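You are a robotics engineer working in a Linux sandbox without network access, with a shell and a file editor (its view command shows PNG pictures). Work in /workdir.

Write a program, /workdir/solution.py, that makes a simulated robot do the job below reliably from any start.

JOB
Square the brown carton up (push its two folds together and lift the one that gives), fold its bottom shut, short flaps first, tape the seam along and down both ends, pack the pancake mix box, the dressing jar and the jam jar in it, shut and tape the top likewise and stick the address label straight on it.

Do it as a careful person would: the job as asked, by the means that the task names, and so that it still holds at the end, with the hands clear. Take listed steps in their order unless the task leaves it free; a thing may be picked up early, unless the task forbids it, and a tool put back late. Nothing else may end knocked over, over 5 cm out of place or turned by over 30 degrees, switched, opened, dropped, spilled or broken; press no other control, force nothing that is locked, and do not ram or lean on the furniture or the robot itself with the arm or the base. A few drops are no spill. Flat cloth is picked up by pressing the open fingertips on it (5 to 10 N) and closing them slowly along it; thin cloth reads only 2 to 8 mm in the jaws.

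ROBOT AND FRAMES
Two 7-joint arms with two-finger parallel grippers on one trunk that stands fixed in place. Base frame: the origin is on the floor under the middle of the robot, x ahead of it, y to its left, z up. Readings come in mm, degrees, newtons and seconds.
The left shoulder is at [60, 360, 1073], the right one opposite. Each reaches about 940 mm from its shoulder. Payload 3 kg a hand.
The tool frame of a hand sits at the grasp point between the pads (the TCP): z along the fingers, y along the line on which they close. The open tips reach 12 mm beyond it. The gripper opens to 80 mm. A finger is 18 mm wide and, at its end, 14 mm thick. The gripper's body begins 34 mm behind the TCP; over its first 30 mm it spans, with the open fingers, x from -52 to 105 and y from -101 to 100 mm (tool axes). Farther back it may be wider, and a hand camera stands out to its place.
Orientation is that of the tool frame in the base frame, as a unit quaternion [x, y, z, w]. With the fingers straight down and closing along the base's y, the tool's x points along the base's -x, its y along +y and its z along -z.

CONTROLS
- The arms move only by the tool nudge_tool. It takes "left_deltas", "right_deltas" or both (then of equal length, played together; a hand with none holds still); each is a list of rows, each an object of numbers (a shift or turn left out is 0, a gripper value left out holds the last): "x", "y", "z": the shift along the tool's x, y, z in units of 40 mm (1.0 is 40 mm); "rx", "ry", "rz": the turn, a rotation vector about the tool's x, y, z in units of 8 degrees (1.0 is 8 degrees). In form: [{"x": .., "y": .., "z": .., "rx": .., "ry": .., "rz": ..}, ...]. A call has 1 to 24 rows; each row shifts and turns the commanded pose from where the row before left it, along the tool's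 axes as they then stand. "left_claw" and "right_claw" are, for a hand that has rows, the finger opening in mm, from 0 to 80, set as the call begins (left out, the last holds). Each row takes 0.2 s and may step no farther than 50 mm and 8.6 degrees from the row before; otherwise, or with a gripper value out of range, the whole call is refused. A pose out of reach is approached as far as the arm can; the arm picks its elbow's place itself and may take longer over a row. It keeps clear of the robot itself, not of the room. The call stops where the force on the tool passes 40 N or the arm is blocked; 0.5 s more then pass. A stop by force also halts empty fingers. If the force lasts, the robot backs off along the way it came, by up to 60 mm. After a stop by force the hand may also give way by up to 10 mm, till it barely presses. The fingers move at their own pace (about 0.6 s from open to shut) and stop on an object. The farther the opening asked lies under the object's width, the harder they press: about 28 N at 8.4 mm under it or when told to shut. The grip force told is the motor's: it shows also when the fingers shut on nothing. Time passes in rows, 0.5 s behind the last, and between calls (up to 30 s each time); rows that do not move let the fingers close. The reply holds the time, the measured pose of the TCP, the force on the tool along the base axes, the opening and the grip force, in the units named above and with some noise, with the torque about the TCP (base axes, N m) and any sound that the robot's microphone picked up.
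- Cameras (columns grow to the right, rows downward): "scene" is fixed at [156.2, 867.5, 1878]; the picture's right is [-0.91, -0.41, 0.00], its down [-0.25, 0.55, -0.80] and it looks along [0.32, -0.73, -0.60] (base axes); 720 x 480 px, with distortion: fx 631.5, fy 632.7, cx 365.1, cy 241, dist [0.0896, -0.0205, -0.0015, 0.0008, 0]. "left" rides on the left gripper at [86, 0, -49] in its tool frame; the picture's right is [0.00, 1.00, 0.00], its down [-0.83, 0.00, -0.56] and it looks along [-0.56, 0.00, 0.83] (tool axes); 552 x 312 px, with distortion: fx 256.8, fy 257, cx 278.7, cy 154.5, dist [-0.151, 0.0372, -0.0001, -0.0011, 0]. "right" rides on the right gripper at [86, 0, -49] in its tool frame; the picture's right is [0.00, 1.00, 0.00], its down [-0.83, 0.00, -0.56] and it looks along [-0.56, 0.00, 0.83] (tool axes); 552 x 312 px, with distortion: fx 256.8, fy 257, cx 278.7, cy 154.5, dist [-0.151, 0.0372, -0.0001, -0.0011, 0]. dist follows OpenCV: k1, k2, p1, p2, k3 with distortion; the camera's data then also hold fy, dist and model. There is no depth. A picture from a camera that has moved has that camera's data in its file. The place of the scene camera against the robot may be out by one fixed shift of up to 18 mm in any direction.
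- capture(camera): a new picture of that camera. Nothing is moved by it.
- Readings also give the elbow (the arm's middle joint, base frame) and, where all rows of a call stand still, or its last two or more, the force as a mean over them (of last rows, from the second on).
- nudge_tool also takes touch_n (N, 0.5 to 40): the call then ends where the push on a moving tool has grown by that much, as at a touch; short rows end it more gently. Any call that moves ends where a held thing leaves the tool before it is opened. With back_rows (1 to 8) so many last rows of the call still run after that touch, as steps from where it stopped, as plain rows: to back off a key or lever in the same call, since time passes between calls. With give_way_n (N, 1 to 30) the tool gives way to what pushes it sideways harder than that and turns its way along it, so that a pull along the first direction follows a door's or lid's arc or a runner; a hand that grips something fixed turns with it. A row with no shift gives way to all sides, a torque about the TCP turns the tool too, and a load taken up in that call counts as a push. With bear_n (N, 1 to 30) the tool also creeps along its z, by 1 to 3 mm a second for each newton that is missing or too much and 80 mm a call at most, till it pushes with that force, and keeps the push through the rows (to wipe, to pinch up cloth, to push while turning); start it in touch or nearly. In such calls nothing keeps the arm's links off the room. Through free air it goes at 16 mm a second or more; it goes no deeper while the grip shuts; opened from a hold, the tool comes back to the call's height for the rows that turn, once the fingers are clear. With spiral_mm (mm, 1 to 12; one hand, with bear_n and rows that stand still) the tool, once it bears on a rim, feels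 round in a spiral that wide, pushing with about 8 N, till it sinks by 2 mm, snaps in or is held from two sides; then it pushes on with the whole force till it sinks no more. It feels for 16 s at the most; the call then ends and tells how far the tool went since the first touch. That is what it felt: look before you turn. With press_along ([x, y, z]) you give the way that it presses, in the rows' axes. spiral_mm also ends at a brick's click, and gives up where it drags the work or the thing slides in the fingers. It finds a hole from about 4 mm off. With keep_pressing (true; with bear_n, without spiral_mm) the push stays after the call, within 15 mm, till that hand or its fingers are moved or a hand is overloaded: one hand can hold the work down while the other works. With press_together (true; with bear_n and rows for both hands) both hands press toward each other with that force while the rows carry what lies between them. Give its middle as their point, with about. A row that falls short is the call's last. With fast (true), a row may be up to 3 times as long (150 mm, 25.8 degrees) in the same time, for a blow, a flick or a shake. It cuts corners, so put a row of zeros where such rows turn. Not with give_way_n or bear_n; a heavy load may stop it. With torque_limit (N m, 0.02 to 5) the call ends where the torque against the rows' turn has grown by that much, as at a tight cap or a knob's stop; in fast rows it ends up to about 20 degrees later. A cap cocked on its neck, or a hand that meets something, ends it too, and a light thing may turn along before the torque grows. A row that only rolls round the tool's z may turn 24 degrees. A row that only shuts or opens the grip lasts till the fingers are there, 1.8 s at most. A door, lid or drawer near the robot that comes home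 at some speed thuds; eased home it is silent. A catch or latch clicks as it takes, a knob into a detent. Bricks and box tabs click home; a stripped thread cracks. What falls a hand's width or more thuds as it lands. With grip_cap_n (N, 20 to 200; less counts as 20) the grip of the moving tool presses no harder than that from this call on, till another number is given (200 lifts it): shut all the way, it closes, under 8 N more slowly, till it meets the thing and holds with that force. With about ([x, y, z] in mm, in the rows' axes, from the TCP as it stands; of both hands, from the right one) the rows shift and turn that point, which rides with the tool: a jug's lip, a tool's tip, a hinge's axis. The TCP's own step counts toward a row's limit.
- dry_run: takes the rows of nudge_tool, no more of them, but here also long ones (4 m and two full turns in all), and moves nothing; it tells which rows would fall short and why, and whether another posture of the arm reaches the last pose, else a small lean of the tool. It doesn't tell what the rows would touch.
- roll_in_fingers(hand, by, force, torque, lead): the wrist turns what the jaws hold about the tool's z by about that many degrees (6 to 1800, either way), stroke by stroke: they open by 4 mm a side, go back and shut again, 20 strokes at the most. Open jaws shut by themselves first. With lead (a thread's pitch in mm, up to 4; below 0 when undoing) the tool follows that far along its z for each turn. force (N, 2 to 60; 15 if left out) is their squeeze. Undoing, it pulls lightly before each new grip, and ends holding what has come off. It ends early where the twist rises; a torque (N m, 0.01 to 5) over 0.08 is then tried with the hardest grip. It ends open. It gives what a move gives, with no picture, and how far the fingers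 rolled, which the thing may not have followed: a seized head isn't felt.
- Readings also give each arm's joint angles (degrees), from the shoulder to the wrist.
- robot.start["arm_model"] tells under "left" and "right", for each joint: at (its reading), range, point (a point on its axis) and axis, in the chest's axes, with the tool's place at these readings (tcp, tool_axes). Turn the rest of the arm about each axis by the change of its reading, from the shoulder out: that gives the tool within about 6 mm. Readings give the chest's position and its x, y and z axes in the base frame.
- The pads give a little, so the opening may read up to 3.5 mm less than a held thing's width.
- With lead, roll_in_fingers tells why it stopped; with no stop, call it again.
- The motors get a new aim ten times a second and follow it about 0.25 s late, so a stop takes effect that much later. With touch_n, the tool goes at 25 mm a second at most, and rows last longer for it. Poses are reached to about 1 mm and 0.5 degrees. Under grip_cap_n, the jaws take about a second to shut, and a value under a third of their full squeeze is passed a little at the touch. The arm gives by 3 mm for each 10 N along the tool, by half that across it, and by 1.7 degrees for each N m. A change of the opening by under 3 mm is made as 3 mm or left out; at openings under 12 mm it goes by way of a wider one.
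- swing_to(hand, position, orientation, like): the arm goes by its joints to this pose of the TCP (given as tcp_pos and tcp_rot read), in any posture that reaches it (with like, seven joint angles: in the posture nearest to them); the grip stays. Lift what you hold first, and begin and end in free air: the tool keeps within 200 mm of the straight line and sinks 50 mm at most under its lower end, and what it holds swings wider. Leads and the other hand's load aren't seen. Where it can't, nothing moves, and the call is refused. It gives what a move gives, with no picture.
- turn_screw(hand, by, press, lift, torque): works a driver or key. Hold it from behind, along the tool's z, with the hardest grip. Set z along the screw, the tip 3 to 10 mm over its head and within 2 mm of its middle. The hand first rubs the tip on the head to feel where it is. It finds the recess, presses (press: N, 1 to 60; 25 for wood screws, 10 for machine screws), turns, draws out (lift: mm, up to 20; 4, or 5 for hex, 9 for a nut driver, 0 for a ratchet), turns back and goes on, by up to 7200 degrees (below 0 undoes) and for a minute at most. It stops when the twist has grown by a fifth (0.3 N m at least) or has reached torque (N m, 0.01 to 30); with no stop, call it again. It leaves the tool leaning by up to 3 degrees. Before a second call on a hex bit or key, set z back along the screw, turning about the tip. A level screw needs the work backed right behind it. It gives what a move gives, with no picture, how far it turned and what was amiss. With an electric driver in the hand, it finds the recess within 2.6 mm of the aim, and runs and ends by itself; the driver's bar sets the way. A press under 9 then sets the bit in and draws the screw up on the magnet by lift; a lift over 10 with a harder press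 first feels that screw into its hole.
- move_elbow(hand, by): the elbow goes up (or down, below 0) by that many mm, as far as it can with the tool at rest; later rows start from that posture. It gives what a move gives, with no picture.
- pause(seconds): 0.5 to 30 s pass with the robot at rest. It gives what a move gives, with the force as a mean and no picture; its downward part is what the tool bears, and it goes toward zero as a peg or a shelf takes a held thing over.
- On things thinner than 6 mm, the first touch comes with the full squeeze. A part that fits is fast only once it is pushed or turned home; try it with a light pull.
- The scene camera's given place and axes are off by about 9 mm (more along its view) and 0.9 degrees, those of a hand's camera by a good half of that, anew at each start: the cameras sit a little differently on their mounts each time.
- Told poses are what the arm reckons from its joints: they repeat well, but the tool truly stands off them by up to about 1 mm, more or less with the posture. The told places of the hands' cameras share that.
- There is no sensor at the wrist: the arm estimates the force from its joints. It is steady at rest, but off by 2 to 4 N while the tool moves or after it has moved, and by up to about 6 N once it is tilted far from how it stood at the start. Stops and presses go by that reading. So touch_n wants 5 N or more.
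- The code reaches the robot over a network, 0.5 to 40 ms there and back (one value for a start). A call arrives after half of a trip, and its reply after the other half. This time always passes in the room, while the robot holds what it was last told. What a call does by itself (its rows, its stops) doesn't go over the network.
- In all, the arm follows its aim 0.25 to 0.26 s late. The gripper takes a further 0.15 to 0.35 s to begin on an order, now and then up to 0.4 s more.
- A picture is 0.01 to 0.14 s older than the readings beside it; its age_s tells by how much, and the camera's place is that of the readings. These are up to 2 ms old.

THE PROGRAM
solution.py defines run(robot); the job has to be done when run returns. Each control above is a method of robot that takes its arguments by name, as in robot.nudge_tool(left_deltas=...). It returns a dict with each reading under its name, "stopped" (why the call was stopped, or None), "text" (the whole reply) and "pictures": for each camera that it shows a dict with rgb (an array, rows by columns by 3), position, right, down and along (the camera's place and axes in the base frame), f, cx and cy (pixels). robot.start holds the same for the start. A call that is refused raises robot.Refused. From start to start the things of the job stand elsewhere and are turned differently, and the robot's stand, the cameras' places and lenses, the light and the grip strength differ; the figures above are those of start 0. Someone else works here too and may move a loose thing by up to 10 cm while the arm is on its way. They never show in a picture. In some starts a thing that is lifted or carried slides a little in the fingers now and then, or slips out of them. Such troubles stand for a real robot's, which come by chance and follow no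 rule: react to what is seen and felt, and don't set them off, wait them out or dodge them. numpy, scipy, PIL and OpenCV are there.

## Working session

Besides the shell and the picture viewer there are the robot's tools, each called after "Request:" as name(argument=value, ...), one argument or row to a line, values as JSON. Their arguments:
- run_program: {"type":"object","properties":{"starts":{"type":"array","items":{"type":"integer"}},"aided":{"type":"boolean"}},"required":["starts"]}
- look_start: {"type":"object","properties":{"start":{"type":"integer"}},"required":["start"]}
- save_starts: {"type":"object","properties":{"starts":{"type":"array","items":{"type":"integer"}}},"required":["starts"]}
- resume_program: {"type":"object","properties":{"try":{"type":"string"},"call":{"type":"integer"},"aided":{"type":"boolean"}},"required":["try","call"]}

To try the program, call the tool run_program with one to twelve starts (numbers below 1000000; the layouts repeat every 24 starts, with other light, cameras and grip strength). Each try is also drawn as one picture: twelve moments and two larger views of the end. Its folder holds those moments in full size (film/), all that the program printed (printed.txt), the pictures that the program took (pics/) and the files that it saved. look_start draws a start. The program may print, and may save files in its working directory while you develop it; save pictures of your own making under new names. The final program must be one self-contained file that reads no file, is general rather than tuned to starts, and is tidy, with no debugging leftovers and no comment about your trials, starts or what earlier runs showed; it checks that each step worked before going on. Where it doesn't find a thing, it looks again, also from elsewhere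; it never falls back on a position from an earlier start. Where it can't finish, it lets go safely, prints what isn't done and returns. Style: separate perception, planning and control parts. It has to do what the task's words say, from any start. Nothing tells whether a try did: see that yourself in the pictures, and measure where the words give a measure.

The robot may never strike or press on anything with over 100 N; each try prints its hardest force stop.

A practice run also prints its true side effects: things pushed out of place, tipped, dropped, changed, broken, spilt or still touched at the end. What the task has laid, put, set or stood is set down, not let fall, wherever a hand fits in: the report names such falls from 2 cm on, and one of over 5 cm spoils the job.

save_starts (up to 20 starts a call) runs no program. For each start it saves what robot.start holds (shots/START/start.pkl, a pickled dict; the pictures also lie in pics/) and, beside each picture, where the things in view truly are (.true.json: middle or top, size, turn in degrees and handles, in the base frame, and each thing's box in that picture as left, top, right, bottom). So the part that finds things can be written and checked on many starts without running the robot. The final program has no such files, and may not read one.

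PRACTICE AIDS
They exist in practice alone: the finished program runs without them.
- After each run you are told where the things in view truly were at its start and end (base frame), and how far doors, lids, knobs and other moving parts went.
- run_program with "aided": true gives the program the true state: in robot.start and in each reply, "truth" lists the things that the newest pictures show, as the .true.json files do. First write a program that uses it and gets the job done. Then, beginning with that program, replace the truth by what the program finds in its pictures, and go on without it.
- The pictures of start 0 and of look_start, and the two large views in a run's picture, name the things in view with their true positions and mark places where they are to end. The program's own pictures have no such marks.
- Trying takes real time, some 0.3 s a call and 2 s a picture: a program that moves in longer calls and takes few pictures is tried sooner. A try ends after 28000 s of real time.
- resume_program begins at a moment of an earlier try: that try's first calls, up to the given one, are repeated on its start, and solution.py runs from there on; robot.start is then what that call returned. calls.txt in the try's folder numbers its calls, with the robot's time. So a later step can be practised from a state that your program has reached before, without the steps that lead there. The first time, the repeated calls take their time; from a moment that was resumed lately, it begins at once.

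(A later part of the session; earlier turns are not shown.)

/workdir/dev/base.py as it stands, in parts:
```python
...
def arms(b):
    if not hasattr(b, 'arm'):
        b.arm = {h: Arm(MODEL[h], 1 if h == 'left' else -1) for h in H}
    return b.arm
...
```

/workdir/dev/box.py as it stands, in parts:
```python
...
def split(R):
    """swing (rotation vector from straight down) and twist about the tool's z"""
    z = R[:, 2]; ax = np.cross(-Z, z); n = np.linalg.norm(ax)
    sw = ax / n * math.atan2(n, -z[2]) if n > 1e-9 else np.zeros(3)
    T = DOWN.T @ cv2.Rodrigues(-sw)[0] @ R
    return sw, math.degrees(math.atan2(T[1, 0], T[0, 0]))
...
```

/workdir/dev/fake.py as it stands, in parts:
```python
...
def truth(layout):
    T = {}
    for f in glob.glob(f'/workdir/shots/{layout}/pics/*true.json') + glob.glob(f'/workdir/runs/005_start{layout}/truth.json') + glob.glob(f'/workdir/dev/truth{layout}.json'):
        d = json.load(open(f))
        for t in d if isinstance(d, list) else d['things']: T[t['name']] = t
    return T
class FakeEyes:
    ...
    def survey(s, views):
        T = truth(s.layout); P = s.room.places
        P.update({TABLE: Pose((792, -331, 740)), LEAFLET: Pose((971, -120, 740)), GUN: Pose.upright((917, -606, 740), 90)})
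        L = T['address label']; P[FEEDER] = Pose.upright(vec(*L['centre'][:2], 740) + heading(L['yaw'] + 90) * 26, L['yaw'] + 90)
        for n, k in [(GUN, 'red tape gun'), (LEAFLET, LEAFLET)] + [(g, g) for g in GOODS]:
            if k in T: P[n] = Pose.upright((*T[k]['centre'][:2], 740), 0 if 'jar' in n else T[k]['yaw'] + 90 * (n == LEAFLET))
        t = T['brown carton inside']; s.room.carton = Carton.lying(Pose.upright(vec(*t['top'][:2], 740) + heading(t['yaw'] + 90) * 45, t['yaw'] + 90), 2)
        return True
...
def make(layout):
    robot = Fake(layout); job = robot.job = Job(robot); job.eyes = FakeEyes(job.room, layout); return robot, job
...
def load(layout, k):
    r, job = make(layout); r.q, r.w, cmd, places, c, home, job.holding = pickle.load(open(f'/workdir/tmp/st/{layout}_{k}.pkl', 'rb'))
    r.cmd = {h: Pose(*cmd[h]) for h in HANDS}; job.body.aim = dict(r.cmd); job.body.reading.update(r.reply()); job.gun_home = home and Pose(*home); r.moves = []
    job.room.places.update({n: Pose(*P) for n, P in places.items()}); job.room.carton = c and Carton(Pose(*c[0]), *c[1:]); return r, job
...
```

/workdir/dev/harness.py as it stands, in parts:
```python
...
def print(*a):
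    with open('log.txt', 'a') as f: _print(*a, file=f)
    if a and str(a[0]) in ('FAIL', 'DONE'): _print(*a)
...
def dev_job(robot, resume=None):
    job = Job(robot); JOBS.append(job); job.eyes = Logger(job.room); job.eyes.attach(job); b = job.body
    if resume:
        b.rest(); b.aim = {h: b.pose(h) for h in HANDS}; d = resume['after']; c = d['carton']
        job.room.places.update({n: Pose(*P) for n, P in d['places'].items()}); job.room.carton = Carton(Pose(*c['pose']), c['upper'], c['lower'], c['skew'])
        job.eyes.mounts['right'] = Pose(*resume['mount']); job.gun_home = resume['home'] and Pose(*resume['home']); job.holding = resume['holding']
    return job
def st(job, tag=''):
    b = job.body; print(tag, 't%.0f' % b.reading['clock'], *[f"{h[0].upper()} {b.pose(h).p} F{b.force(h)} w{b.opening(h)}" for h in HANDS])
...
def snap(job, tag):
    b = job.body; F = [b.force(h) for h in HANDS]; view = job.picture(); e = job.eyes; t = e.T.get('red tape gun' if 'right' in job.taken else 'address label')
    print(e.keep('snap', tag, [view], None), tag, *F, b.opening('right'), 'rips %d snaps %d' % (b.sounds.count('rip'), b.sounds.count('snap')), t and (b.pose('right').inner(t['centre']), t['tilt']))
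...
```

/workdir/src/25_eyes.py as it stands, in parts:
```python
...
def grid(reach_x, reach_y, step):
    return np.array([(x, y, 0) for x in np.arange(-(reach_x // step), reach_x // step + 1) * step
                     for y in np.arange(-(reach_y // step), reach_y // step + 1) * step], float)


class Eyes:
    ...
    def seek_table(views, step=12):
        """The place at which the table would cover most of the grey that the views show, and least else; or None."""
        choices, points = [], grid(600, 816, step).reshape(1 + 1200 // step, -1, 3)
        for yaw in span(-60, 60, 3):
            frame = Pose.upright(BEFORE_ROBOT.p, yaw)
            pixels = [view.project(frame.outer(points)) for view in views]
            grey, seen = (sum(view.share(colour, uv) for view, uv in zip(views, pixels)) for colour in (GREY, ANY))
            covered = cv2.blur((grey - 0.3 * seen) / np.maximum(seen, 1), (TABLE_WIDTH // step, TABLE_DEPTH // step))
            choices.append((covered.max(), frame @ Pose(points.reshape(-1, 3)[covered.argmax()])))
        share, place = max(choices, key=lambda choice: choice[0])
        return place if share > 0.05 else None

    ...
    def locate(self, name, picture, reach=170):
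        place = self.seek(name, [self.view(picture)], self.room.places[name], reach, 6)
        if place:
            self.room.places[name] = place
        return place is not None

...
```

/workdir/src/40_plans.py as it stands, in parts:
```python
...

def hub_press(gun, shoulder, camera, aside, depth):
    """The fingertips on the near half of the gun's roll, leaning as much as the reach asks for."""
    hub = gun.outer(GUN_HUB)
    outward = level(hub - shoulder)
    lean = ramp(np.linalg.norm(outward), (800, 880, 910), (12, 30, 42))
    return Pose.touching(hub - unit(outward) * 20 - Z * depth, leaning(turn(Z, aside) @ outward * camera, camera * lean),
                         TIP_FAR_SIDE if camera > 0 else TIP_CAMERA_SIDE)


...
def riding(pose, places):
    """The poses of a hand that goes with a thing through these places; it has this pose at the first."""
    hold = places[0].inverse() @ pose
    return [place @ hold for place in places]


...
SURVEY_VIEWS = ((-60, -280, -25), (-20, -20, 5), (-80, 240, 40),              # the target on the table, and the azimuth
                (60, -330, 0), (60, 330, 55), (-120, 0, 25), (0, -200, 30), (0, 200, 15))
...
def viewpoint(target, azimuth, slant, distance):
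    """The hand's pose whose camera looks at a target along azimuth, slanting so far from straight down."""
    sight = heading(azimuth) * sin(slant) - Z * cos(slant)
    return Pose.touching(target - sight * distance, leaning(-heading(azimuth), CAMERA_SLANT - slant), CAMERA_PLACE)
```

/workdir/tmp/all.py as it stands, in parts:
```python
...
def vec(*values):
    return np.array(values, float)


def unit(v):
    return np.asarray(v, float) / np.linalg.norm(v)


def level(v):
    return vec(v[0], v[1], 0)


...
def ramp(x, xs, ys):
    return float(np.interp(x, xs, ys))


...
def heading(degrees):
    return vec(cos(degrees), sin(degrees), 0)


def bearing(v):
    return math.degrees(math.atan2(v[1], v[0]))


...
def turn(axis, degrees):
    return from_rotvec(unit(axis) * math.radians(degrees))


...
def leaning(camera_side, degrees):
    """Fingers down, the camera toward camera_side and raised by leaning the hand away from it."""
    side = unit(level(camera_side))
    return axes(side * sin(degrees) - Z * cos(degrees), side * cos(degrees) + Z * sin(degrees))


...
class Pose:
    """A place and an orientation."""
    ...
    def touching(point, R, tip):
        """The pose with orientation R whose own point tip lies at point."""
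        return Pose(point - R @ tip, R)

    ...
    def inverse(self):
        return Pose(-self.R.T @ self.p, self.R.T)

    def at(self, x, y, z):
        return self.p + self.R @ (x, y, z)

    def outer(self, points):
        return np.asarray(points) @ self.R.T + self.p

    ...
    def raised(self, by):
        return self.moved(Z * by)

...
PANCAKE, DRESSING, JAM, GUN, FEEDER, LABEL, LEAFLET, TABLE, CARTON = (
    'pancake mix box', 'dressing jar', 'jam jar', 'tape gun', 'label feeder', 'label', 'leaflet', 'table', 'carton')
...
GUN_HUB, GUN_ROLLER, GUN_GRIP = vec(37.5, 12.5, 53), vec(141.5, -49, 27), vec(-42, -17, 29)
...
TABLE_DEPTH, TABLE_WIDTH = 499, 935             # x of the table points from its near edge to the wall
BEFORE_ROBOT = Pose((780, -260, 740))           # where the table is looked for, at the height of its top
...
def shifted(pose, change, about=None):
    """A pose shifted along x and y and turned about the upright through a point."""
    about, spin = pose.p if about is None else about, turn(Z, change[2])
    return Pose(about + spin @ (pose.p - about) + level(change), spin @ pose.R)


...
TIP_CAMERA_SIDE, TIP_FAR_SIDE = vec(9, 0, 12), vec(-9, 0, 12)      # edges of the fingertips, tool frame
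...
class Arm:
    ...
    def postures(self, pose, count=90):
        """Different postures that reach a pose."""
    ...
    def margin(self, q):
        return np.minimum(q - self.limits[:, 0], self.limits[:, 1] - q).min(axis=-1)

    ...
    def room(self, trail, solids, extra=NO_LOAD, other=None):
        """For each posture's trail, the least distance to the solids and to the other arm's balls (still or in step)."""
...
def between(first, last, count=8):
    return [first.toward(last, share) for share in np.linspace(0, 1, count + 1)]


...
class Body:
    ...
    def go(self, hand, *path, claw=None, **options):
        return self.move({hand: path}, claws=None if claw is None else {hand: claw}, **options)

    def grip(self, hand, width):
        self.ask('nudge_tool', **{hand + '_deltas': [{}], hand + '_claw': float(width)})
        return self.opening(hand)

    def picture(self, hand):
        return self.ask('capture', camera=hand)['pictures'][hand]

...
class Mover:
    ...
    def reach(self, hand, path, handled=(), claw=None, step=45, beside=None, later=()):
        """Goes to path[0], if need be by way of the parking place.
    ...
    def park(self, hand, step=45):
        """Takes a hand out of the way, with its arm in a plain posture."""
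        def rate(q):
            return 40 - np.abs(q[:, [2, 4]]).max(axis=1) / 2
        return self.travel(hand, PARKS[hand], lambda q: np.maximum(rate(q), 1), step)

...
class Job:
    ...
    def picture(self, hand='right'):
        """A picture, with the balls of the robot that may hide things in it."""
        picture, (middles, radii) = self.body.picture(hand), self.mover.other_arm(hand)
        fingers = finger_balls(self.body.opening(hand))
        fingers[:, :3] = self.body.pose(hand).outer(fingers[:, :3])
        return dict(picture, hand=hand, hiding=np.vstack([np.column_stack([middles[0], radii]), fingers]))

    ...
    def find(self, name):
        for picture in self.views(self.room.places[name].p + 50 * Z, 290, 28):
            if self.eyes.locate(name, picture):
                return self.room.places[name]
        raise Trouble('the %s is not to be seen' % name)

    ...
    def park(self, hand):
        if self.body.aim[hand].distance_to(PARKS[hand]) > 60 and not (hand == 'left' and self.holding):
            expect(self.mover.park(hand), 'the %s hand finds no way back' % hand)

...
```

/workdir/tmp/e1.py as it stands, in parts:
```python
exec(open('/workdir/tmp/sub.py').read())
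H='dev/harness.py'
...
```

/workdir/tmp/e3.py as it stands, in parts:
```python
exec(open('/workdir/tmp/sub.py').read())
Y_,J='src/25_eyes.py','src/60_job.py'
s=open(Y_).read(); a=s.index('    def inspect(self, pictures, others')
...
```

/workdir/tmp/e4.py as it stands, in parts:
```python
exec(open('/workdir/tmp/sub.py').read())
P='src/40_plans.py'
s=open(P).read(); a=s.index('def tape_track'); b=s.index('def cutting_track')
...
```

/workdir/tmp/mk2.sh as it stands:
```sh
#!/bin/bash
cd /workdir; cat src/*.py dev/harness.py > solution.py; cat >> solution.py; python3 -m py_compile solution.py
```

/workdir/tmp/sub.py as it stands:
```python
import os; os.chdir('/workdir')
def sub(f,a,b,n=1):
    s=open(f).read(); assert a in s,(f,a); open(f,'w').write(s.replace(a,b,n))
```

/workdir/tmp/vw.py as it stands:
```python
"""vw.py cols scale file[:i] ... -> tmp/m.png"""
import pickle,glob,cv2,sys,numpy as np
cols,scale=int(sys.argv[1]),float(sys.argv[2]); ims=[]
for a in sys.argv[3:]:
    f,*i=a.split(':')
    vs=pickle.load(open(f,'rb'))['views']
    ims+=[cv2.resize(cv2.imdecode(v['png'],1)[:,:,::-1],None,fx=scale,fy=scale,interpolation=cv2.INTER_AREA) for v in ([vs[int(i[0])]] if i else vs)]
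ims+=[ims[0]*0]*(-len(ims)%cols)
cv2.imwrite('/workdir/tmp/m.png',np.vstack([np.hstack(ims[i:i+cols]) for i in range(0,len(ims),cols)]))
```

View /workdir/tmp/m.png

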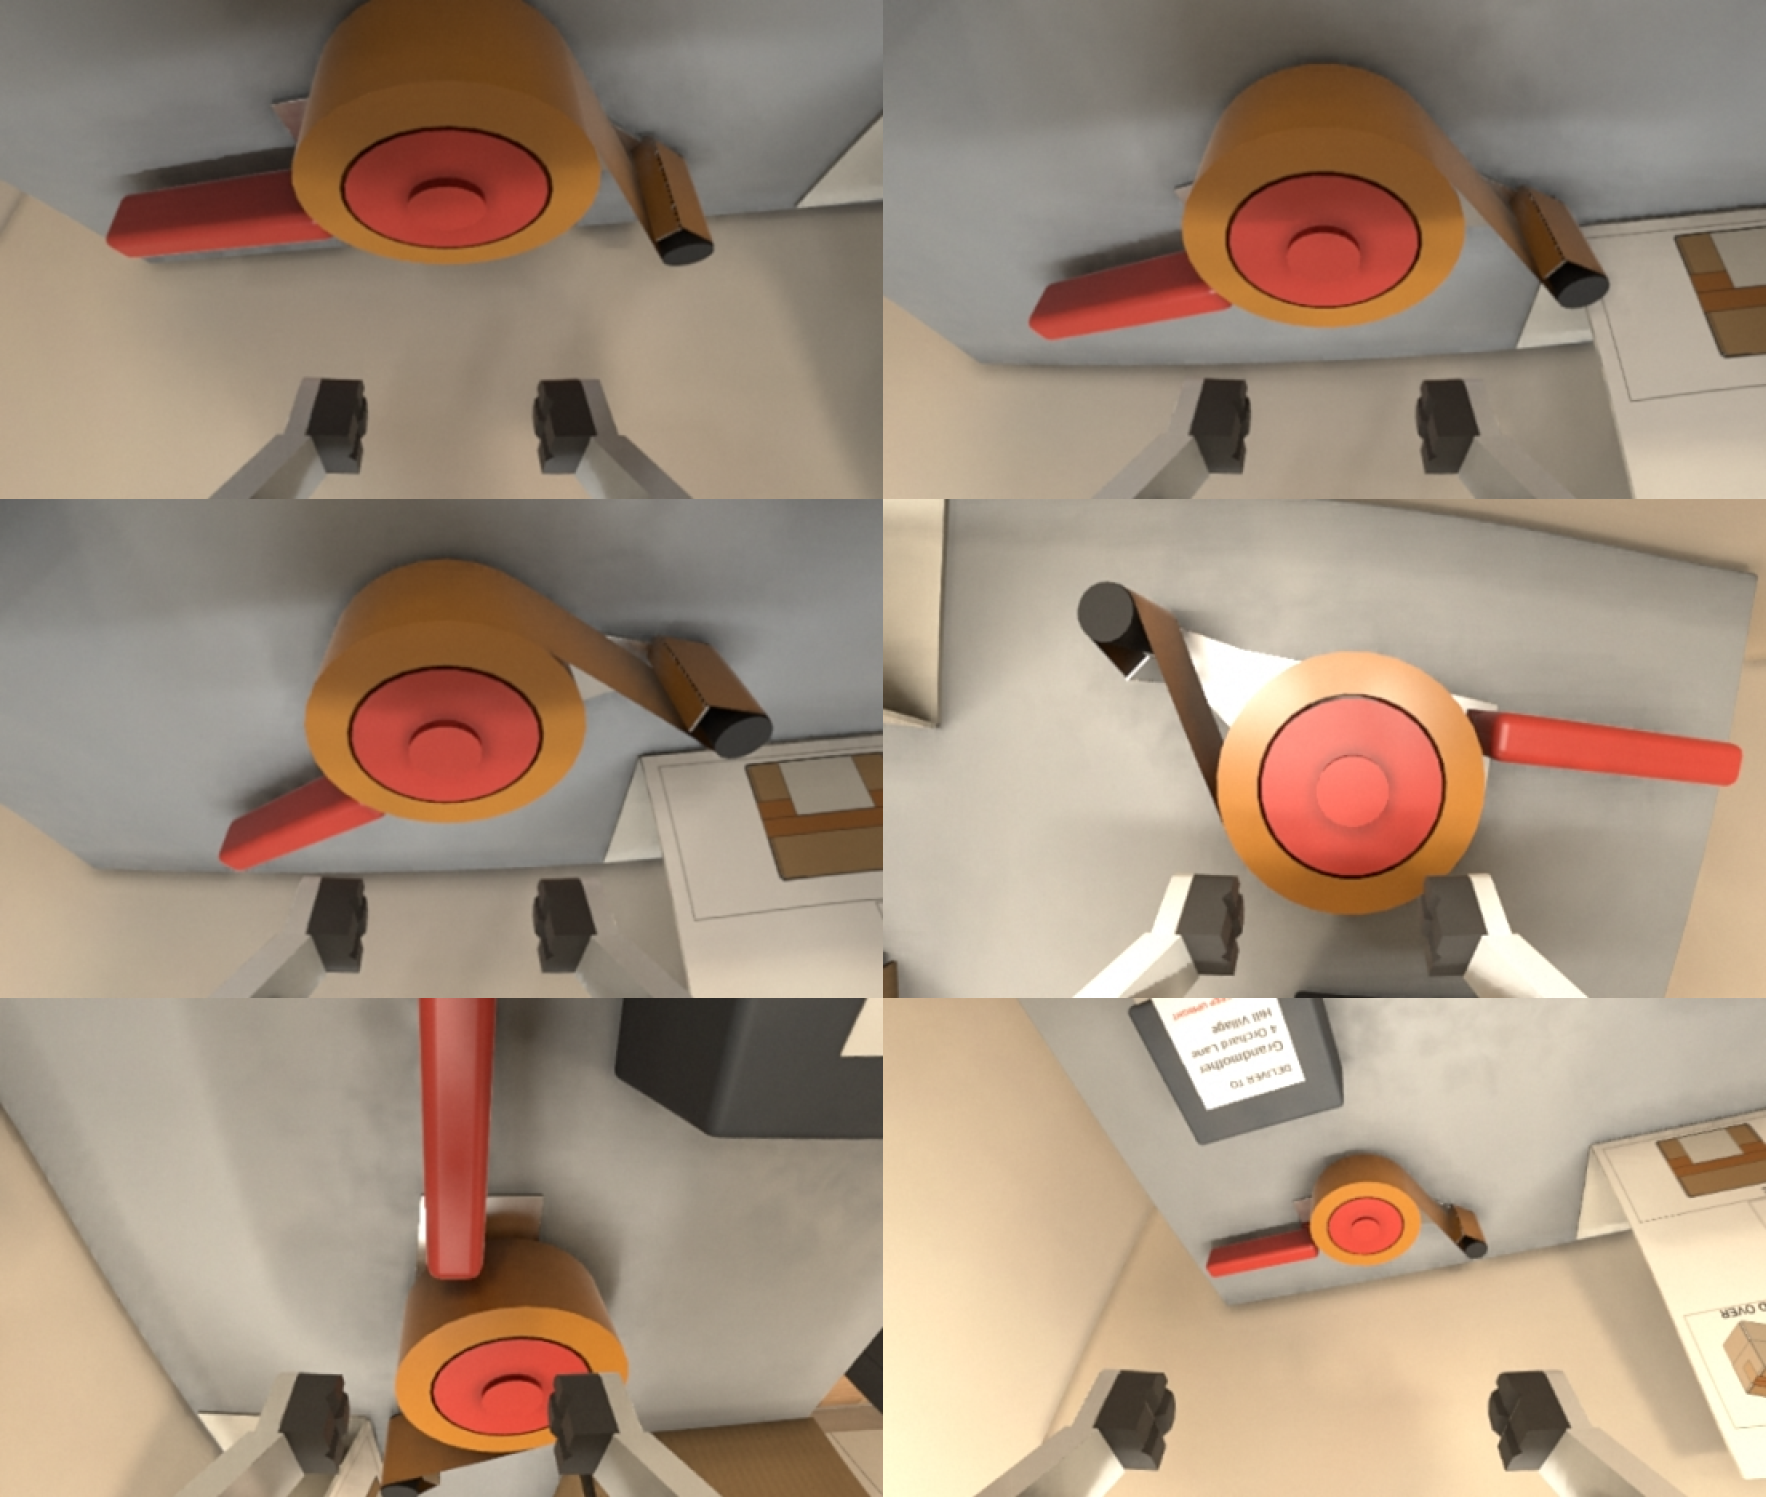

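```bash
cd /workdir; cat > tmp/t1.py <<'E'
exec(open('/workdir/dev/fake.py').read().split("if __name__")[0])
r,job=make(7); job.eyes.survey([]); arm=job.mover.arms['right']
print(arm.limits.T, arm.shoulder)
for cam in (1,-1):
  for lean in (0,10,20,30,40,50,60,70):
    out=[]
    for d in range(780,950,10):
        o=heading(-12); p=level(arm.shoulder)+o*d+Z*794.5
        P=Pose.touching(p,leaning(o*cam,cam*lean),TIP_FAR_SIDE if cam>0 else TIP_CAMERA_SIDE)
        q=arm.postures(P,40)
        out.append('%d:%d'%(d,arm.margin(q).max()) if len(q) else '')
    print(cam,lean,*out)
E
python3 tmp/t1.py; cat dev/truth4.json 2>/dev/null | head -c 600; ls dev/truth* runs/005_start*/truth.json
```

```text
[[-164.  -99. -164.   30. -164.  -33. -209.]
 [ 164.   99.  164.  174.  164.  179.  119.]] [  60. -360. 1073.]
1 0 780:20 790:11               
1 10 780:37 790:35 800:30 810:24 820:16            
1 20 780:41 790:41 800:39 810:37 820:35 830:30 840:24 850:17 860:4        
1 30 780:44 790:42 800:42 810:40 820:38 830:36 840:34 850:31 860:26 870:20 880:10      
1 40 780:39 790:39 800:37 810:37 820:36 830:35 840:34 850:32 860:30 870:27 880:23 890:16 900:4    
1 50 780:33 790:36 800:35 810:33 820:32 830:30 840:29 850:28 860:27 870:25 880:23 890:19 900:13    
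1 60 780:7 790:8 800:10 810:11 820:13 830:15 840:18 850:22 860:20 870:15 880:16 890:17 900:13    
1 70           880:6 890:8     
-1 0 780:20 790:11               
-1 10 780:40 790:35 800:30 810:24 820:16            
-1 20 780:44 790:43 800:41 810:38 820:35 830:30 840:24 850:17 860:4        
-1 30 780:43 790:43 800:42 810:41 820:39 830:37 840:35 850:32 860:27 870:20 880:11      
-1 40 780:36 790:36 800:37 810:37 820:36 830:35 840:35 850:33 860:31 870:28 880:25 890:17 900:5    
-1 50 780:34 790:35 800:34 810:32 820:31 830:30 840:30 850:29 860:27 870:27 880:24 890:21 900:15    
-1 60 780:7 790:8 800:10 810:11 820:13 830:15 840:16 850:22 860:18 870:15 880:17 890:17 900:13    
-1 70           880:6 890:8     
dev/truth19.json
dev/truth21.json
runs/005_start0/truth.json
runs/005_start1/truth.json
runs/005_start10/truth.json
runs/005_start12/truth.json
runs/005_start13/truth.json
runs/005_start15/truth.json
runs/005_start16/truth.json
runs/005_start2/truth.json
runs/005_start3/truth.json
runs/005_start4/truth.json
runs/005_start5/truth.json
runs/005_start6/truth.json
```

```bash
cd /workdir; cat > tmp/t2.py <<'E'
exec(open('/workdir/dev/fake.py').read().split("if __name__")[0])
for L in (4,6,13):
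    T=truth(L); print('--',L)
    for n,t in T.items():
        if 'flap' in n or 'wall' in n: continue
        c=vec(*(t.get('centre') or t['top'])); print('  %-22s'%n,c,t.get('yaw'),t.get('size'),'R %.0f L %.0f'%(np.linalg.norm(c[:2]-(60,-360)),np.linalg.norm(c[:2]-(60,360))), t.get('handles',''))
E
python3 tmp/t2.py; ls runs | grep -E "start(4|6|13)$"; ls shots/4/pics
```

```text
-- 4
  brown carton           [ 666. -200.  742.] -49.0 [210.0, 101.0, 4.0] R 627 L 825 
  pancake mix box        [408.  -7. 761.] -57.0 [105.0, 54.0, 42.0] R 496 L 506 
  brown carton inside    [ 633. -229.  818.] -49.0 [198.0, 138.0] R 588 L 822 
  dressing jar           [501. -95. 772.] -74.0 [50.0, 50.0, 65.0] R 514 L 634 
  jam jar                [581.  86. 772.] 9.0 [50.0, 50.0, 65.0] R 686 L 589 
  address label          [ 922. -452.  815.] -58.0 [76.0, 114.0, 0.0] R 867 L 1184 
  label feeder           [ 944. -438.  777.] -58.0 [120.0, 118.0, 75.0] R 887 L 1191 
-- 6
  brown carton           [ 646. -202.  742.] -43.0 [210.0, 101.0, 4.0] R 607 L 812 
  pancake mix box        [486. -88. 761.] -27.0 [105.0, 54.0, 42.0] R 505 L 618 
  brown carton inside    [ 616. -235.  818.] -43.0 [198.0, 138.0] R 570 L 814 
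  dressing jar           [479.  50. 772.] -35.0 [50.0, 50.0, 65.0] R 586 L 521 
  jam jar                [585.   0. 772.] -43.0 [50.0, 50.0, 65.0] R 637 L 637 
  address label          [ 910. -423.  815.] -27.0 [76.0, 114.0, 0.0] R 852 L 1156 
  leaflet                [776.  71. 885.] -44.0 [420.0, 136.0, 290.0] R 836 L 772 
  label feeder           [ 922. -400.  777.] -27.0 [120.0, 118.0, 75.0] R 863 L 1149 
-- 13
  brown carton           [ 655. -188.  742.] -38.0 [210.0, 101.0, 4.0] R 619 L 809 
  pancake mix box        [486. -70. 761.] 90.0 [105.0, 54.0, 42.0] R 515 L 605 
  brown carton inside    [ 628. -224.  818.] -38.0 [198.0, 138.0] R 584 L 815 
  dressing jar           [587. -11. 772.] -2.0 [50.0, 50.0, 65.0] R 632 L 644 
  jam jar                [498.  86. 772.] 21.0 [50.0, 50.0, 65.0] R 625 L 517 
  address label          [ 899. -417.  815.] -55.0 [76.0, 114.0, 0.0] R 841 L 1144 
  leaflet                [744.  78. 885.] -38.0 [420.0, 136.0, 290.0] R 812 L 740 
  label feeder           [ 921. -402.  777.] -55.0 [120.0, 118.0, 75.0] R 862 L 1150 
005_start13
005_start4
005_start6
049_start4
000_left.json
000_left.png
000_left.true.json
000_right.json
000_right.png
000_right.true.json
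000_scene.json
000_scene.png
000_scene.true.json
```

```bash
cd /workdir; ls runs/005_start4 runs/049_start4 runs/005_start4/pics | head -60; python3 - <<'E'
import json
for L in (4,6,13):
    d=json.load(open(f'/workdir/runs/005_start{L}/truth.json'))
    print(type(d), [t['name'] for t in (d if isinstance(d,list) else d['things'])])
E
ls -d looks* look* start* 2>/dev/null
```

```text
runs/005_start4:
calls.txt
film
film.png
pics
printed.txt
solution.py
truth.json

runs/005_start4/pics:
000_left.json
000_left.png
000_right.json
000_right.png
000_scene.json
000_scene.png
002_right.json
002_right.png

runs/049_start4:
calls.txt
film
film.png
log.json
pics
printed.txt
solution.py
<class 'list'> ['brown carton', 'pancake mix box', 'brown carton inside', 'dressing jar', 'jam jar', 'address label', 'brown carton back bottom flap', 'brown carton right bottom flap', 'brown carton back wall', 'brown carton right wall', 'label feeder', 'brown carton back top flap', 'brown carton front bottom flap', 'brown carton right top flap', 'brown carton left bottom flap', 'brown carton left wall']
<class 'list'> ['brown carton', 'pancake mix box', 'brown carton inside', 'dressing jar', 'jam jar', 'address label', 'leaflet', 'brown carton back bottom flap', 'brown carton right bottom flap', 'brown carton back wall', 'brown carton right wall', 'label feeder', 'brown carton left top flap', 'brown carton front bottom flap', 'brown carton back top flap', 'brown carton left bottom flap']
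<class 'list'> ['brown carton', 'pancake mix box', 'brown carton inside', 'dressing jar', 'jam jar', 'address label', 'leaflet', 'brown carton back bottom flap', 'brown carton right bottom flap', 'brown carton left top flap', 'brown carton left wall', 'brown carton back wall', 'brown carton front top flap', 'label feeder', 'brown carton left bottom flap', 'brown carton front bottom flap']
start0
```

Request:
look_start(
  start=4,
)

```text
clock: 0.0
left_tcp_pos: [407.3, 50.5, 1091.9]
left_tcp_rot: [0.0, 1.0, 0.0, 0.0]
left_contact_force: [0.0, 0.0, 0.0]
left_wrist_torque: [0.0, 0.0, 0.0]
left_width: 80.0
left_grip_force: 0.2
left_joint angles: [31.8, -15.3, 9.3, 132.0, 2.7, 63.1, 39.5]
left_elbow: [48.9, 350.8, 1399.1]
right_tcp_pos: [382.4, -355.8, 1042.4]
right_tcp_rot: [0.0, 1.0, 0.0, 0.0]
right_contact_force: [0.0, 0.0, 0.0]
right_wrist_torque: [0.0, 0.0, 0.0]
right_width: 80.0
right_grip_force: 0.0
right_joint angles: [-2.3, -40.1, 3.0, 159.8, 2.2, 60.3, -1.1]
right_elbow: [-79.8, -350.0, 1368.1]
chest position: [0.1, -0.0, 1072.9]
chest axes: [[1.0, 0.0, 0.0], [0.0, 1.0, 0.0], [0.0, 0.0, 1.0]]
pictures: runs/079_start4/pics/000_scene.png, runs/079_start4/pics/000_right.png, runs/079_start4/pics/000_left.png
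```

View /workdir/runs/079_start4/pics/000_scene.png

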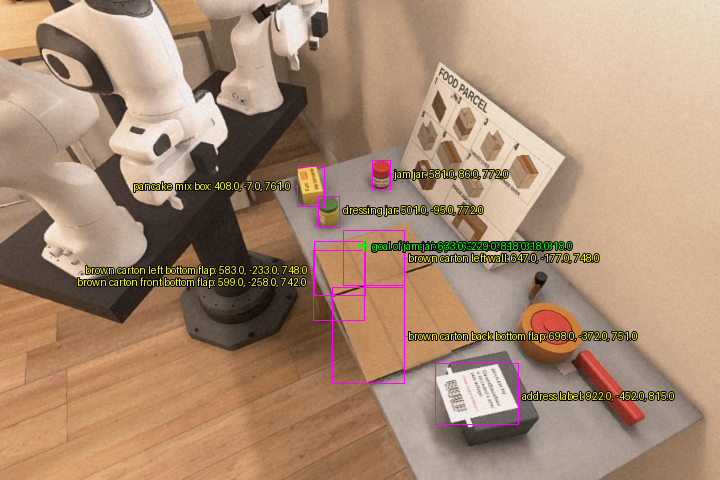

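```bash
cd /workdir; cat runs/005_start4/printed.txt | head; cat runs/049_start4/printed.txt | head -20
```

```text
look right [ 705. -429. 1086.] err [-0.1  0.2  0.9] [-6.2, 15.2, 0.1, 96.9, 0.1, 64.8, -0.2]
stopped stopped in row 13 (left hand): the force on the tool passed its limit at 40 N (the readings are from after the stop); the commanded pose is now the measured one
[  2.  -6.   1. 129.  -1.  39.  10.] [1.0, -5.7, 2.1, 129.3, -1.1, 39.3, 10.1]
[-78. -28.  76. 127.  38.  47. -39.] [-77.3, -26.7, 75.5, 127.6, 36.5, 46.5, -38.5]
[ 106.   22. -106.  128.   30.   44.  -20.] [104.6, 23.7, -105.5, 127.8, 32.4, 45.1, -21.2]
[-63. -14.  65. 129.  18.  41.  31.] [-64.6, -14.5, 65.8, 128.8, 19.0, 41.3, 29.9]
{'stopped': None, 'text': 'right hand would fall short: row 2, 3 (row 2: the arm is stretched; short by 136.0 mm and 0.0 degrees; no clear posture reaches the last pose from here)', 'right hand would fall short': 'row 2, 3 (row 2: the arm is stretched; short by 136.0 mm and 0.0 degrees; no clear posture reaches the last pose from here)', 'pictures': {}}
```

```bash
cd /workdir; python3 - <<'E'
exec(open('/workdir/tmp/sub.py').read())
sub('src/40_plans.py','''def hub_press(gun, shoulder, camera, aside, depth):
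    """The fingertips on the near half of the gun's roll, leaning as much as the reach asks for."""
    hub = gun.outer(GUN_HUB)
    outward = level(hub - shoulder)
    lean = ramp(np.linalg.norm(outward), (800, 880, 910), (12, 30, 42))
    return Pose.touching(hub - unit(outward) * 20 - Z * depth, leaning(turn(Z, aside) @ outward * camera, camera * lean),
                         TIP_FAR_SIDE if camera > 0 else TIP_CAMERA_SIDE)
''','''def knob_pinch(gun, azimuth, lean, camera):
    """The fingertips on the gun's hub, on both sides of its low knob; the fingers point along azimuth, leaning so far."""
    outward = heading(azimuth)
    return Pose.touching(gun.outer(GUN_HUB) - outward * ramp(lean, (10, 45), (5, 0)) - Z, leaning(outward * camera, camera * lean),
                         TIP_FAR_SIDE if camera > 0 else TIP_CAMERA_SIDE)
''')
sub('src/25_eyes.py','''        choices, points = [], grid(600, 816, step).reshape(1 + 1200 // step, -1, 3)
''','''        choices, points = [], grid(600, 816, step).reshape(1 + 1200 // step, -1, 3)
        near = np.linalg.norm(points, axis=-1) < 280
''')
sub('src/25_eyes.py','''            covered = cv2.blur((grey - 0.3 * seen) / np.maximum(seen, 1), (TABLE_WIDTH // step, TABLE_DEPTH // step))
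''','''            covered = near * cv2.blur((grey - 0.3 * seen) / np.maximum(seen, 1), (TABLE_WIDTH // step, TABLE_DEPTH // step),
                                      borderType=cv2.BORDER_CONSTANT)
''')
E
tmp/mk2.sh <<'E'
def run(robot):
    job = dev_job(robot); b = job.body; P = job.room.places
    job.park('left')
    pics = []
    for ahead, aside, az in SURVEY_VIEWS[:3]:
        job.mover.reach('right', [viewpoint(BEFORE_ROBOT.at(ahead, aside, 0), az, 35, 480)]); pics.append(job.picture())
    job.eyes.survey(pics)
    sh = job.mover.arms['right'].shoulder
    for shift, dyaw, lean, cam in (((-35, -5, 0), 15, 48, 1), ((-15, -20, 0), -30, 35, 1), ((30, 15, 0), 20, 40, 1)):
        gun = job.find(GUN); hub = gun.outer(GUN_HUB)
        pinch = knob_pinch(gun, bearing(hub - sh) - dyaw / 2, lean, cam)
        goal = shifted(gun, (*shift[:2], dyaw), hub)
        path = [pinch.raised(70), pinch.raised(10)] + riding(pinch, between(gun, goal))
        job.mover.reach('right', path, (GUN,), 50)
        job.eyes.locate(GUN, job.picture()); change = P[GUN] @ gun.inverse()
        b.go('right', change @ path[1], step=10); st(job, 'above')
        b.go('right', change @ path[2], step=2); st(job, 'down')
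        b.grip('right', 0); st(job, 'shut'); snap(job, 'pinch')
        b.go('right', *path[3:], step=5, swivel=2); st(job, 'moved')
        b.grip('right', 50); b.go('right', path[-1].raised(60)); P[GUN] = goal
        print('goal', goal.p, goal.yaw)
    job.find(GUN)
E
```

```text
(no output)
```

Request:
run_program(
  starts=[5,10],
  aided=true,
)

```text
start 5: the program crashed; ended at 74 s after 32 calls; force stops 0; side effects: none; picture: runs/080_start5/film.png
truly, at the start (base frame, mm): brown carton middle [681.0, -242.0, 742.0], turned -102.0 degrees; pancake mix box middle [648.0, -35.0, 761.0], turned 104.0 degrees; brown carton inside top [637.0, -233.0, 818.0], turned -102.0 degrees; dressing jar middle [801.0, -81.0, 772.0], turned 121.0 degrees; jam jar middle [775.0, 87.0, 772.0], turned 156.0 degrees; address label middle [646.0, -572.0, 815.0], turned -94.0 degrees; brown carton back bottom flap middle [563.0, -371.0, 751.0], turned to 0.0 degrees (shut 90.0, open 0.0); brown carton right bottom flap middle [561.0, -401.0, 744.0], turned to -0.0 degrees (shut 90.0, open 0.0); brown carton front bottom flap middle [594.0, -224.0, 742.0], turned to 0.0 degrees (shut 90.0, open 0.0); brown carton back wall middle [650.0, -389.0, 751.0], turned to 178.0 degrees (shut 90.0, open 0.0); brown carton left bottom flap middle [604.0, -196.0, 748.0], turned to 0.0 degrees (shut 90.0, open 0.0); brown carton left wall middle [687.0, -213.0, 748.0], turned to 2.0 degrees (shut 90.0, open 0.0); label feeder middle [672.0, -574.0, 777.0], turned -94.0 degrees; brown carton back top flap middle [737.0, -407.0, 751.0], turned to 0.0 degrees (shut 90.0, open 0.0)
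truly, at the end (base frame, mm): brown carton middle [681.0, -242.0, 742.0], turned -102.0 degrees; pancake mix box middle [648.0, -35.0, 761.0], turned 104.0 degrees; brown carton inside top [637.0, -233.0, 818.0], turned -102.0 degrees; dressing jar middle [801.0, -81.0, 772.0], turned 121.0 degrees; jam jar middle [775.0, 87.0, 772.0], turned 156.0 degrees; address label middle [646.0, -572.0, 815.0], turned -94.0 degrees; label feeder middle [672.0, -574.0, 777.0], turned -94.0 degrees; brown carton back top flap middle [737.0, -407.0, 751.0], turned to 0.0 degrees (shut 90.0, open 0.0); brown carton back wall middle [650.0, -389.0, 751.0], turned to 178.0 degrees (shut 90.0, open 0.0); red tape gun middle [962.0, -591.0, 769.0], turned 84.0 degrees; brown carton right bottom flap middle [561.0, -401.0, 744.0], turned to -0.0 degrees (shut 90.0, open 0.0); brown carton back bottom flap middle [563.0, -371.0, 751.0], turned to 0.0 degrees (shut 90.0, open 0.0); brown carton front top flap middle [768.0, -260.0, 742.0], turned to 0.0 degrees (shut 90.0, open 0.0); brown carton left top flap middle [770.0, -230.0, 748.0], turned to 0.0 degrees (shut 90.0, open 0.0)
truly, parts that move: brown carton back bottom flap turns from 90 (shut) to 0 (open) degrees: 0 at the start, 0 to 0 on the way, 0 at the end; brown carton right bottom flap turns from 90 (shut) to 0 (open) degrees: -0 at the start, -0 to -0 on the way, -0 at the end; brown carton front bottom flap turns from 90 (shut) to 0 (open) degrees: 0 at the start, 0 to 0 on the way, 0 at the end; brown carton back wall turns from 90 (shut) to 0 (open) degrees: 178 at the start, 178 to 178 on the way, 178 at the end; brown carton left bottom flap turns from 90 (shut) to 0 (open) degrees: 0 at the start, 0 to 0 on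 the way, 0 at the end; brown carton left wall turns from 90 (shut) to 0 (open) degrees: 2 at the start, 2 to 2 on the way, 2 at the end; brown carton back top flap turns from 90 (shut) to 0 (open) degrees: 0 at the start, 0 to 0 on the way, 0 at the end; brown carton left top flap turns from 90 (shut) to 0 (open) degrees: 0 at the start, 0 to 0 on the way, 0 at the end
Traceback (most recent call last):
  File "solution.py", line 2473, in run
    job.mover.reach('right', path, (GUN,), 50)
    ~~~~~~~~~~~~~~~^^^^^^^^^^^^^^^^^^^^^^^^^^^
  File "solution.py", line 1726, in reach
    raise Trouble('the %s hand finds no way there' % hand)
<run_path>.Trouble: the right hand finds no way there

start 10: the program ran to its end; ended at 133 s after 62 calls; force stops 0; side effects: none; picture: runs/080_start10/film.png
truly, at the start (base frame, mm): brown carton middle [681.0, -280.0, 742.0], turned -62.0 degrees; pancake mix box middle [621.0, 47.0, 761.0], turned -8.0 degrees; brown carton inside top [642.0, -301.0, 818.0], turned -62.0 degrees; dressing jar middle [804.0, -62.0, 772.0], turned 24.0 degrees; jam jar middle [730.0, 26.0, 772.0], turned 54.0 degrees; address label middle [661.0, -644.0, 815.0], turned -69.0 degrees; brown carton left bottom flap middle [592.0, -293.0, 748.0], turned to 0.0 degrees (shut 90.0, open 0.0); brown carton front bottom flap middle [603.0, -322.0, 742.0], turned to 0.0 degrees (shut 90.0, open 0.0)
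truly, at the end (base frame, mm): brown carton middle [673.0, -277.0, 742.0], turned -61.0 degrees; pancake mix box middle [621.0, 47.0, 761.0], turned -8.0 degrees; brown carton inside top [634.0, -299.0, 818.0], turned -61.0 degrees; dressing jar middle [804.0, -62.0, 772.0], turned 24.0 degrees; jam jar middle [730.0, 26.0, 772.0], turned 54.0 degrees; address label middle [661.0, -644.0, 815.0], turned -69.0 degrees; red tape gun middle [904.0, -557.0, 769.0], turned 92.0 degrees; brown carton back wall middle [745.0, -408.0, 751.0], turned to 178.0 degrees (shut 90.0, open 0.0); brown carton back top flap middle [823.0, -365.0, 751.0], turned to 0.0 degrees (shut 90.0, open 0.0); label feeder middle [685.0, -635.0, 777.0], turned -69.0 degrees; brown carton back bottom flap middle [668.0, -451.0, 751.0], turned to 0.0 degrees (shut 90.0, open 0.0); brown carton front top flap middle [750.0, -234.0, 742.0], turned to 0.0 degrees (shut 90.0, open 0.0); brown carton front bottom flap middle [595.0, -320.0, 742.0], turned to 0.0 degrees (shut 90.0, open 0.0); brown carton left wall middle [658.0, -251.0, 748.0], turned to 2.0 degrees (shut 90.0, open 0.0); brown carton left top flap middle [732.0, -209.0, 748.0], turned to 0.0 degrees (shut 90.0, open 0.0); brown carton left bottom flap middle [584.0, -292.0, 748.0], turned to 0.0 degrees (shut 90.0, open 0.0)
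truly, parts that move: brown carton left bottom flap turns from 90 (shut) to 0 (open) degrees: 0 at the start, 0 to 0 on the way, 0 at the end; brown carton front bottom flap turns from 90 (shut) to 0 (open) degrees: 0 at the start, 0 to 0 on the way, 0 at the end; brown carton back bottom flap turns from 90 (shut) to 0 (open) degrees: 0 at the start, 0 to 0 on the way, 0 at the end; brown carton back wall turns from 90 (shut) to 0 (open) degrees: 178 at the start, 178 to 178 on the way, 178 at the end; brown carton left wall turns from 90 (shut) to 0 (open) degrees: 2 at the start, 2 to 2 on the way, 2 at the end; brown carton back top flap turns from 90 (shut) to 0 (open) degrees: 0 at the start, 0 to 0 on the way, 0 at the end; brown carton left top flap turns from 90 (shut) to 0 (open) degrees: 0 at the start, 0 to 0 on the way, 0 at the end; brown carton front top flap turns from 90 (shut) to 0 (open) degrees: 0 at the start, 0 to 0 on the way, 0 at the end
```

```bash
cd /workdir; cat runs/080_start5/log.txt runs/080_start10/log.txt | cut -c1-200; python3 tmp/vw.py 2 1.4 $(python3 - <<'E'
import glob,pickle
print(*[f for f in sorted(glob.glob('/workdir/runs/080_start*/look*.pkl')) if pickle.load(open(f,'rb'))['kind']=='snap'])
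E
)
```

```text
  survey 3 True  leaf 92/96 labe 84/84 tape 154/161 panc 72/72 dres 30/33 jam  29/29 cart 616/766
    1 t28 r   tape 85/86 [ 947.9 -589.2] 88 err(-3.1 1.8 -0.7)  
    2 t43 r MISS  tape 30/95 [ 947.9 -589.2] 88 err(-3.1 1.8 -0.7)  
above t48 L [ 400.4  230.3 1100.1] F[-0.4 -0.8 -1.7] w80.0 R [ 933.6 -550.5  817.3] F[-1.6  0.7 -0.6] w49.9
down t50 L [ 400.3  230.3 1100.1] F[-0.3 -0.7 -1.9] w80.0 R [ 933.9 -550.3  808.8] F[-2.   2.7  3.7] w49.9
shut t51 L [ 400.3  230.3 1100.1] F[-0.5 -0.7 -1.6] w80.0 R [ 933.8 -550.2  808.7] F[-1.9  1.9  4. ] w0.0
    3 t51 pinch [-0.5 -0.7 -1.6] [-1.9  1.9  4. ] 0.0 rips 0 snaps 0 (array([-170.5,  118. , -200.9]), 0)
moved t53 L [ 400.3  230.2 1100.1] F[-0.5 -0.6 -1.8] w80.0 R [ 898.8 -556.   807.2] F[-0.8  2.4  1.8] w0.0
goal [ 922.3 -590.   740. ] 103.2550683859922
    4 t69 r   tape 85/86 [ 958.6 -589.6] 83 err(-3.4 1.4 -0.9) BY 36 
  survey 3 True  leaf 93/104 labe 45/82 tape 164/178 panc 72/72 dres 24/30 jam  30/30 cart 691/818
    1 t27 r   tape 82/86 [ 928.2 -555.9] 88 err(-0.8 -0.9 -1.5)  
    2 t38 r   tape 46/90 [ 929.4 -558.9] 90 err(0.4 -3.9 -0.3)  
above t44 L [ 399.8  229.9 1099.4] F[ 0.4 -0.4  2.1] w80.1 R [ 913.5 -520.2  816.8] F[ 0.3 -2.5  1. ] w50.0
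down t45 L [ 399.8  229.9 1099.4] F[ 0.5 -0.4  2. ] w80.1 R [ 913.9 -520.1  808.8] F[ 1.1 -1.2  4.2] w50.0
shut t47 L [ 399.8  230.  1099.4] F[ 0.5 -0.4  2.1] w80.1 R [ 914.2 -519.9  808.8] F[-0.5 -0.7  5.1] w27.4
    3 t47 pinch [ 0.5 -0.4  2.1] [-0.5 -0.7  5.1] 27.4 rips 0 snaps 0 (array([-133.5,  191.2, -158.7]), 0)
moved t49 L [ 400.   229.8 1099.4] F[ 0.6 -0.6  1. ] w80.1 R [ 879.4 -521.7  808.9] F[ 3.  -0.4  6.3] w27.4
goal [ 902.6 -556.6  740. ] 103.45907057615963
    4 t61 r   tape 70/86 [ 898.5 -555.7] 99 err(-0.5 -0.7 -1.1)  
    5 t72 r   tape 48/99 [ 902.1 -556.8] 98 err(3.1 -1.8 -1.9)  
above t79 L [ 399.9  229.9 1099.4] F[-0.2  0.  -0.2] w80.1 R [ 884.1 -520.6  816.9] F[-0.3 -0.9  1.9] w50.0
down t80 L [ 399.8  229.9 1099.4] F[ 0.1  0.1 -0.2] w80.1 R [ 884.2 -521.4  809.2] F[-1.7 -0.5  6.9] w50.0
shut t82 L [ 399.8  229.9 1099.4] F[ 0.1  0.1 -0.2] w80.1 R [ 884.2 -521.9  809.2] F[-0.5 -2.6  6. ] w27.4
    6 t82 pinch [ 0.1  0.1 -0.2] [-0.5 -2.6  6. ] 27.4 rips 0 snaps 0 (array([-184. ,  110.1, -137. ]), 0)
moved t85 L [ 399.8  229.8 1099.4] F[ 0.5  0.5 -0.3] w80.1 R [ 865.5 -539.2  809.2] F[-0.9 -1.3  5.5] w27.4
goal [ 863.5 -580.1  740. ] 68.94677045355056
    7 t96 r   tape 82/86 [ 862.5 -576.6] 71 err(0.5 -0.6 -0.4)  
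    8 t105 r   tape 49/99 [ 864.6 -577. ] 70 err(2.6 -1.0 -1.2)  
above t110 L [ 400.1  229.8 1099.3] F[0.1 0.9 0.5] w80.1 R [ 865.2 -535.7  816.6] F[ 1.2 -1.7  0.6] w50.0
down t112 L [ 399.8  229.9 1099.4] F[-0.1  1.   0.5] w80.1 R [ 864.8 -536.2  809.2] F[-1.5 -1.   2.7] w50.0
shut t114 L [ 399.8  229.9 1099.4] F[0.  1.  0.5] w80.1 R [ 864.7 -536.7  809.4] F[-0.5 -0.7  2.6] w27.4
    9 t114 pinch [0.  1.  0.5] [-0.5 -0.7  2.6] 27.4 rips 0 snaps 0 (array([-106.3,  179.6,  -97.4]), 0)
moved t118 L [ 399.8  229.9 1099.4] F[0.8 0.  0.5] w80.1 R [ 892.1 -521.6  809.1] F[-1.5 -1.4  3.9] w27.4
goal [ 906.1 -559.4  740. ] 90.56722616979647
   10 t133 r   tape 71/86 [ 905.6 -556.6] 92 err(1.6 0.4 -0.4)  
```

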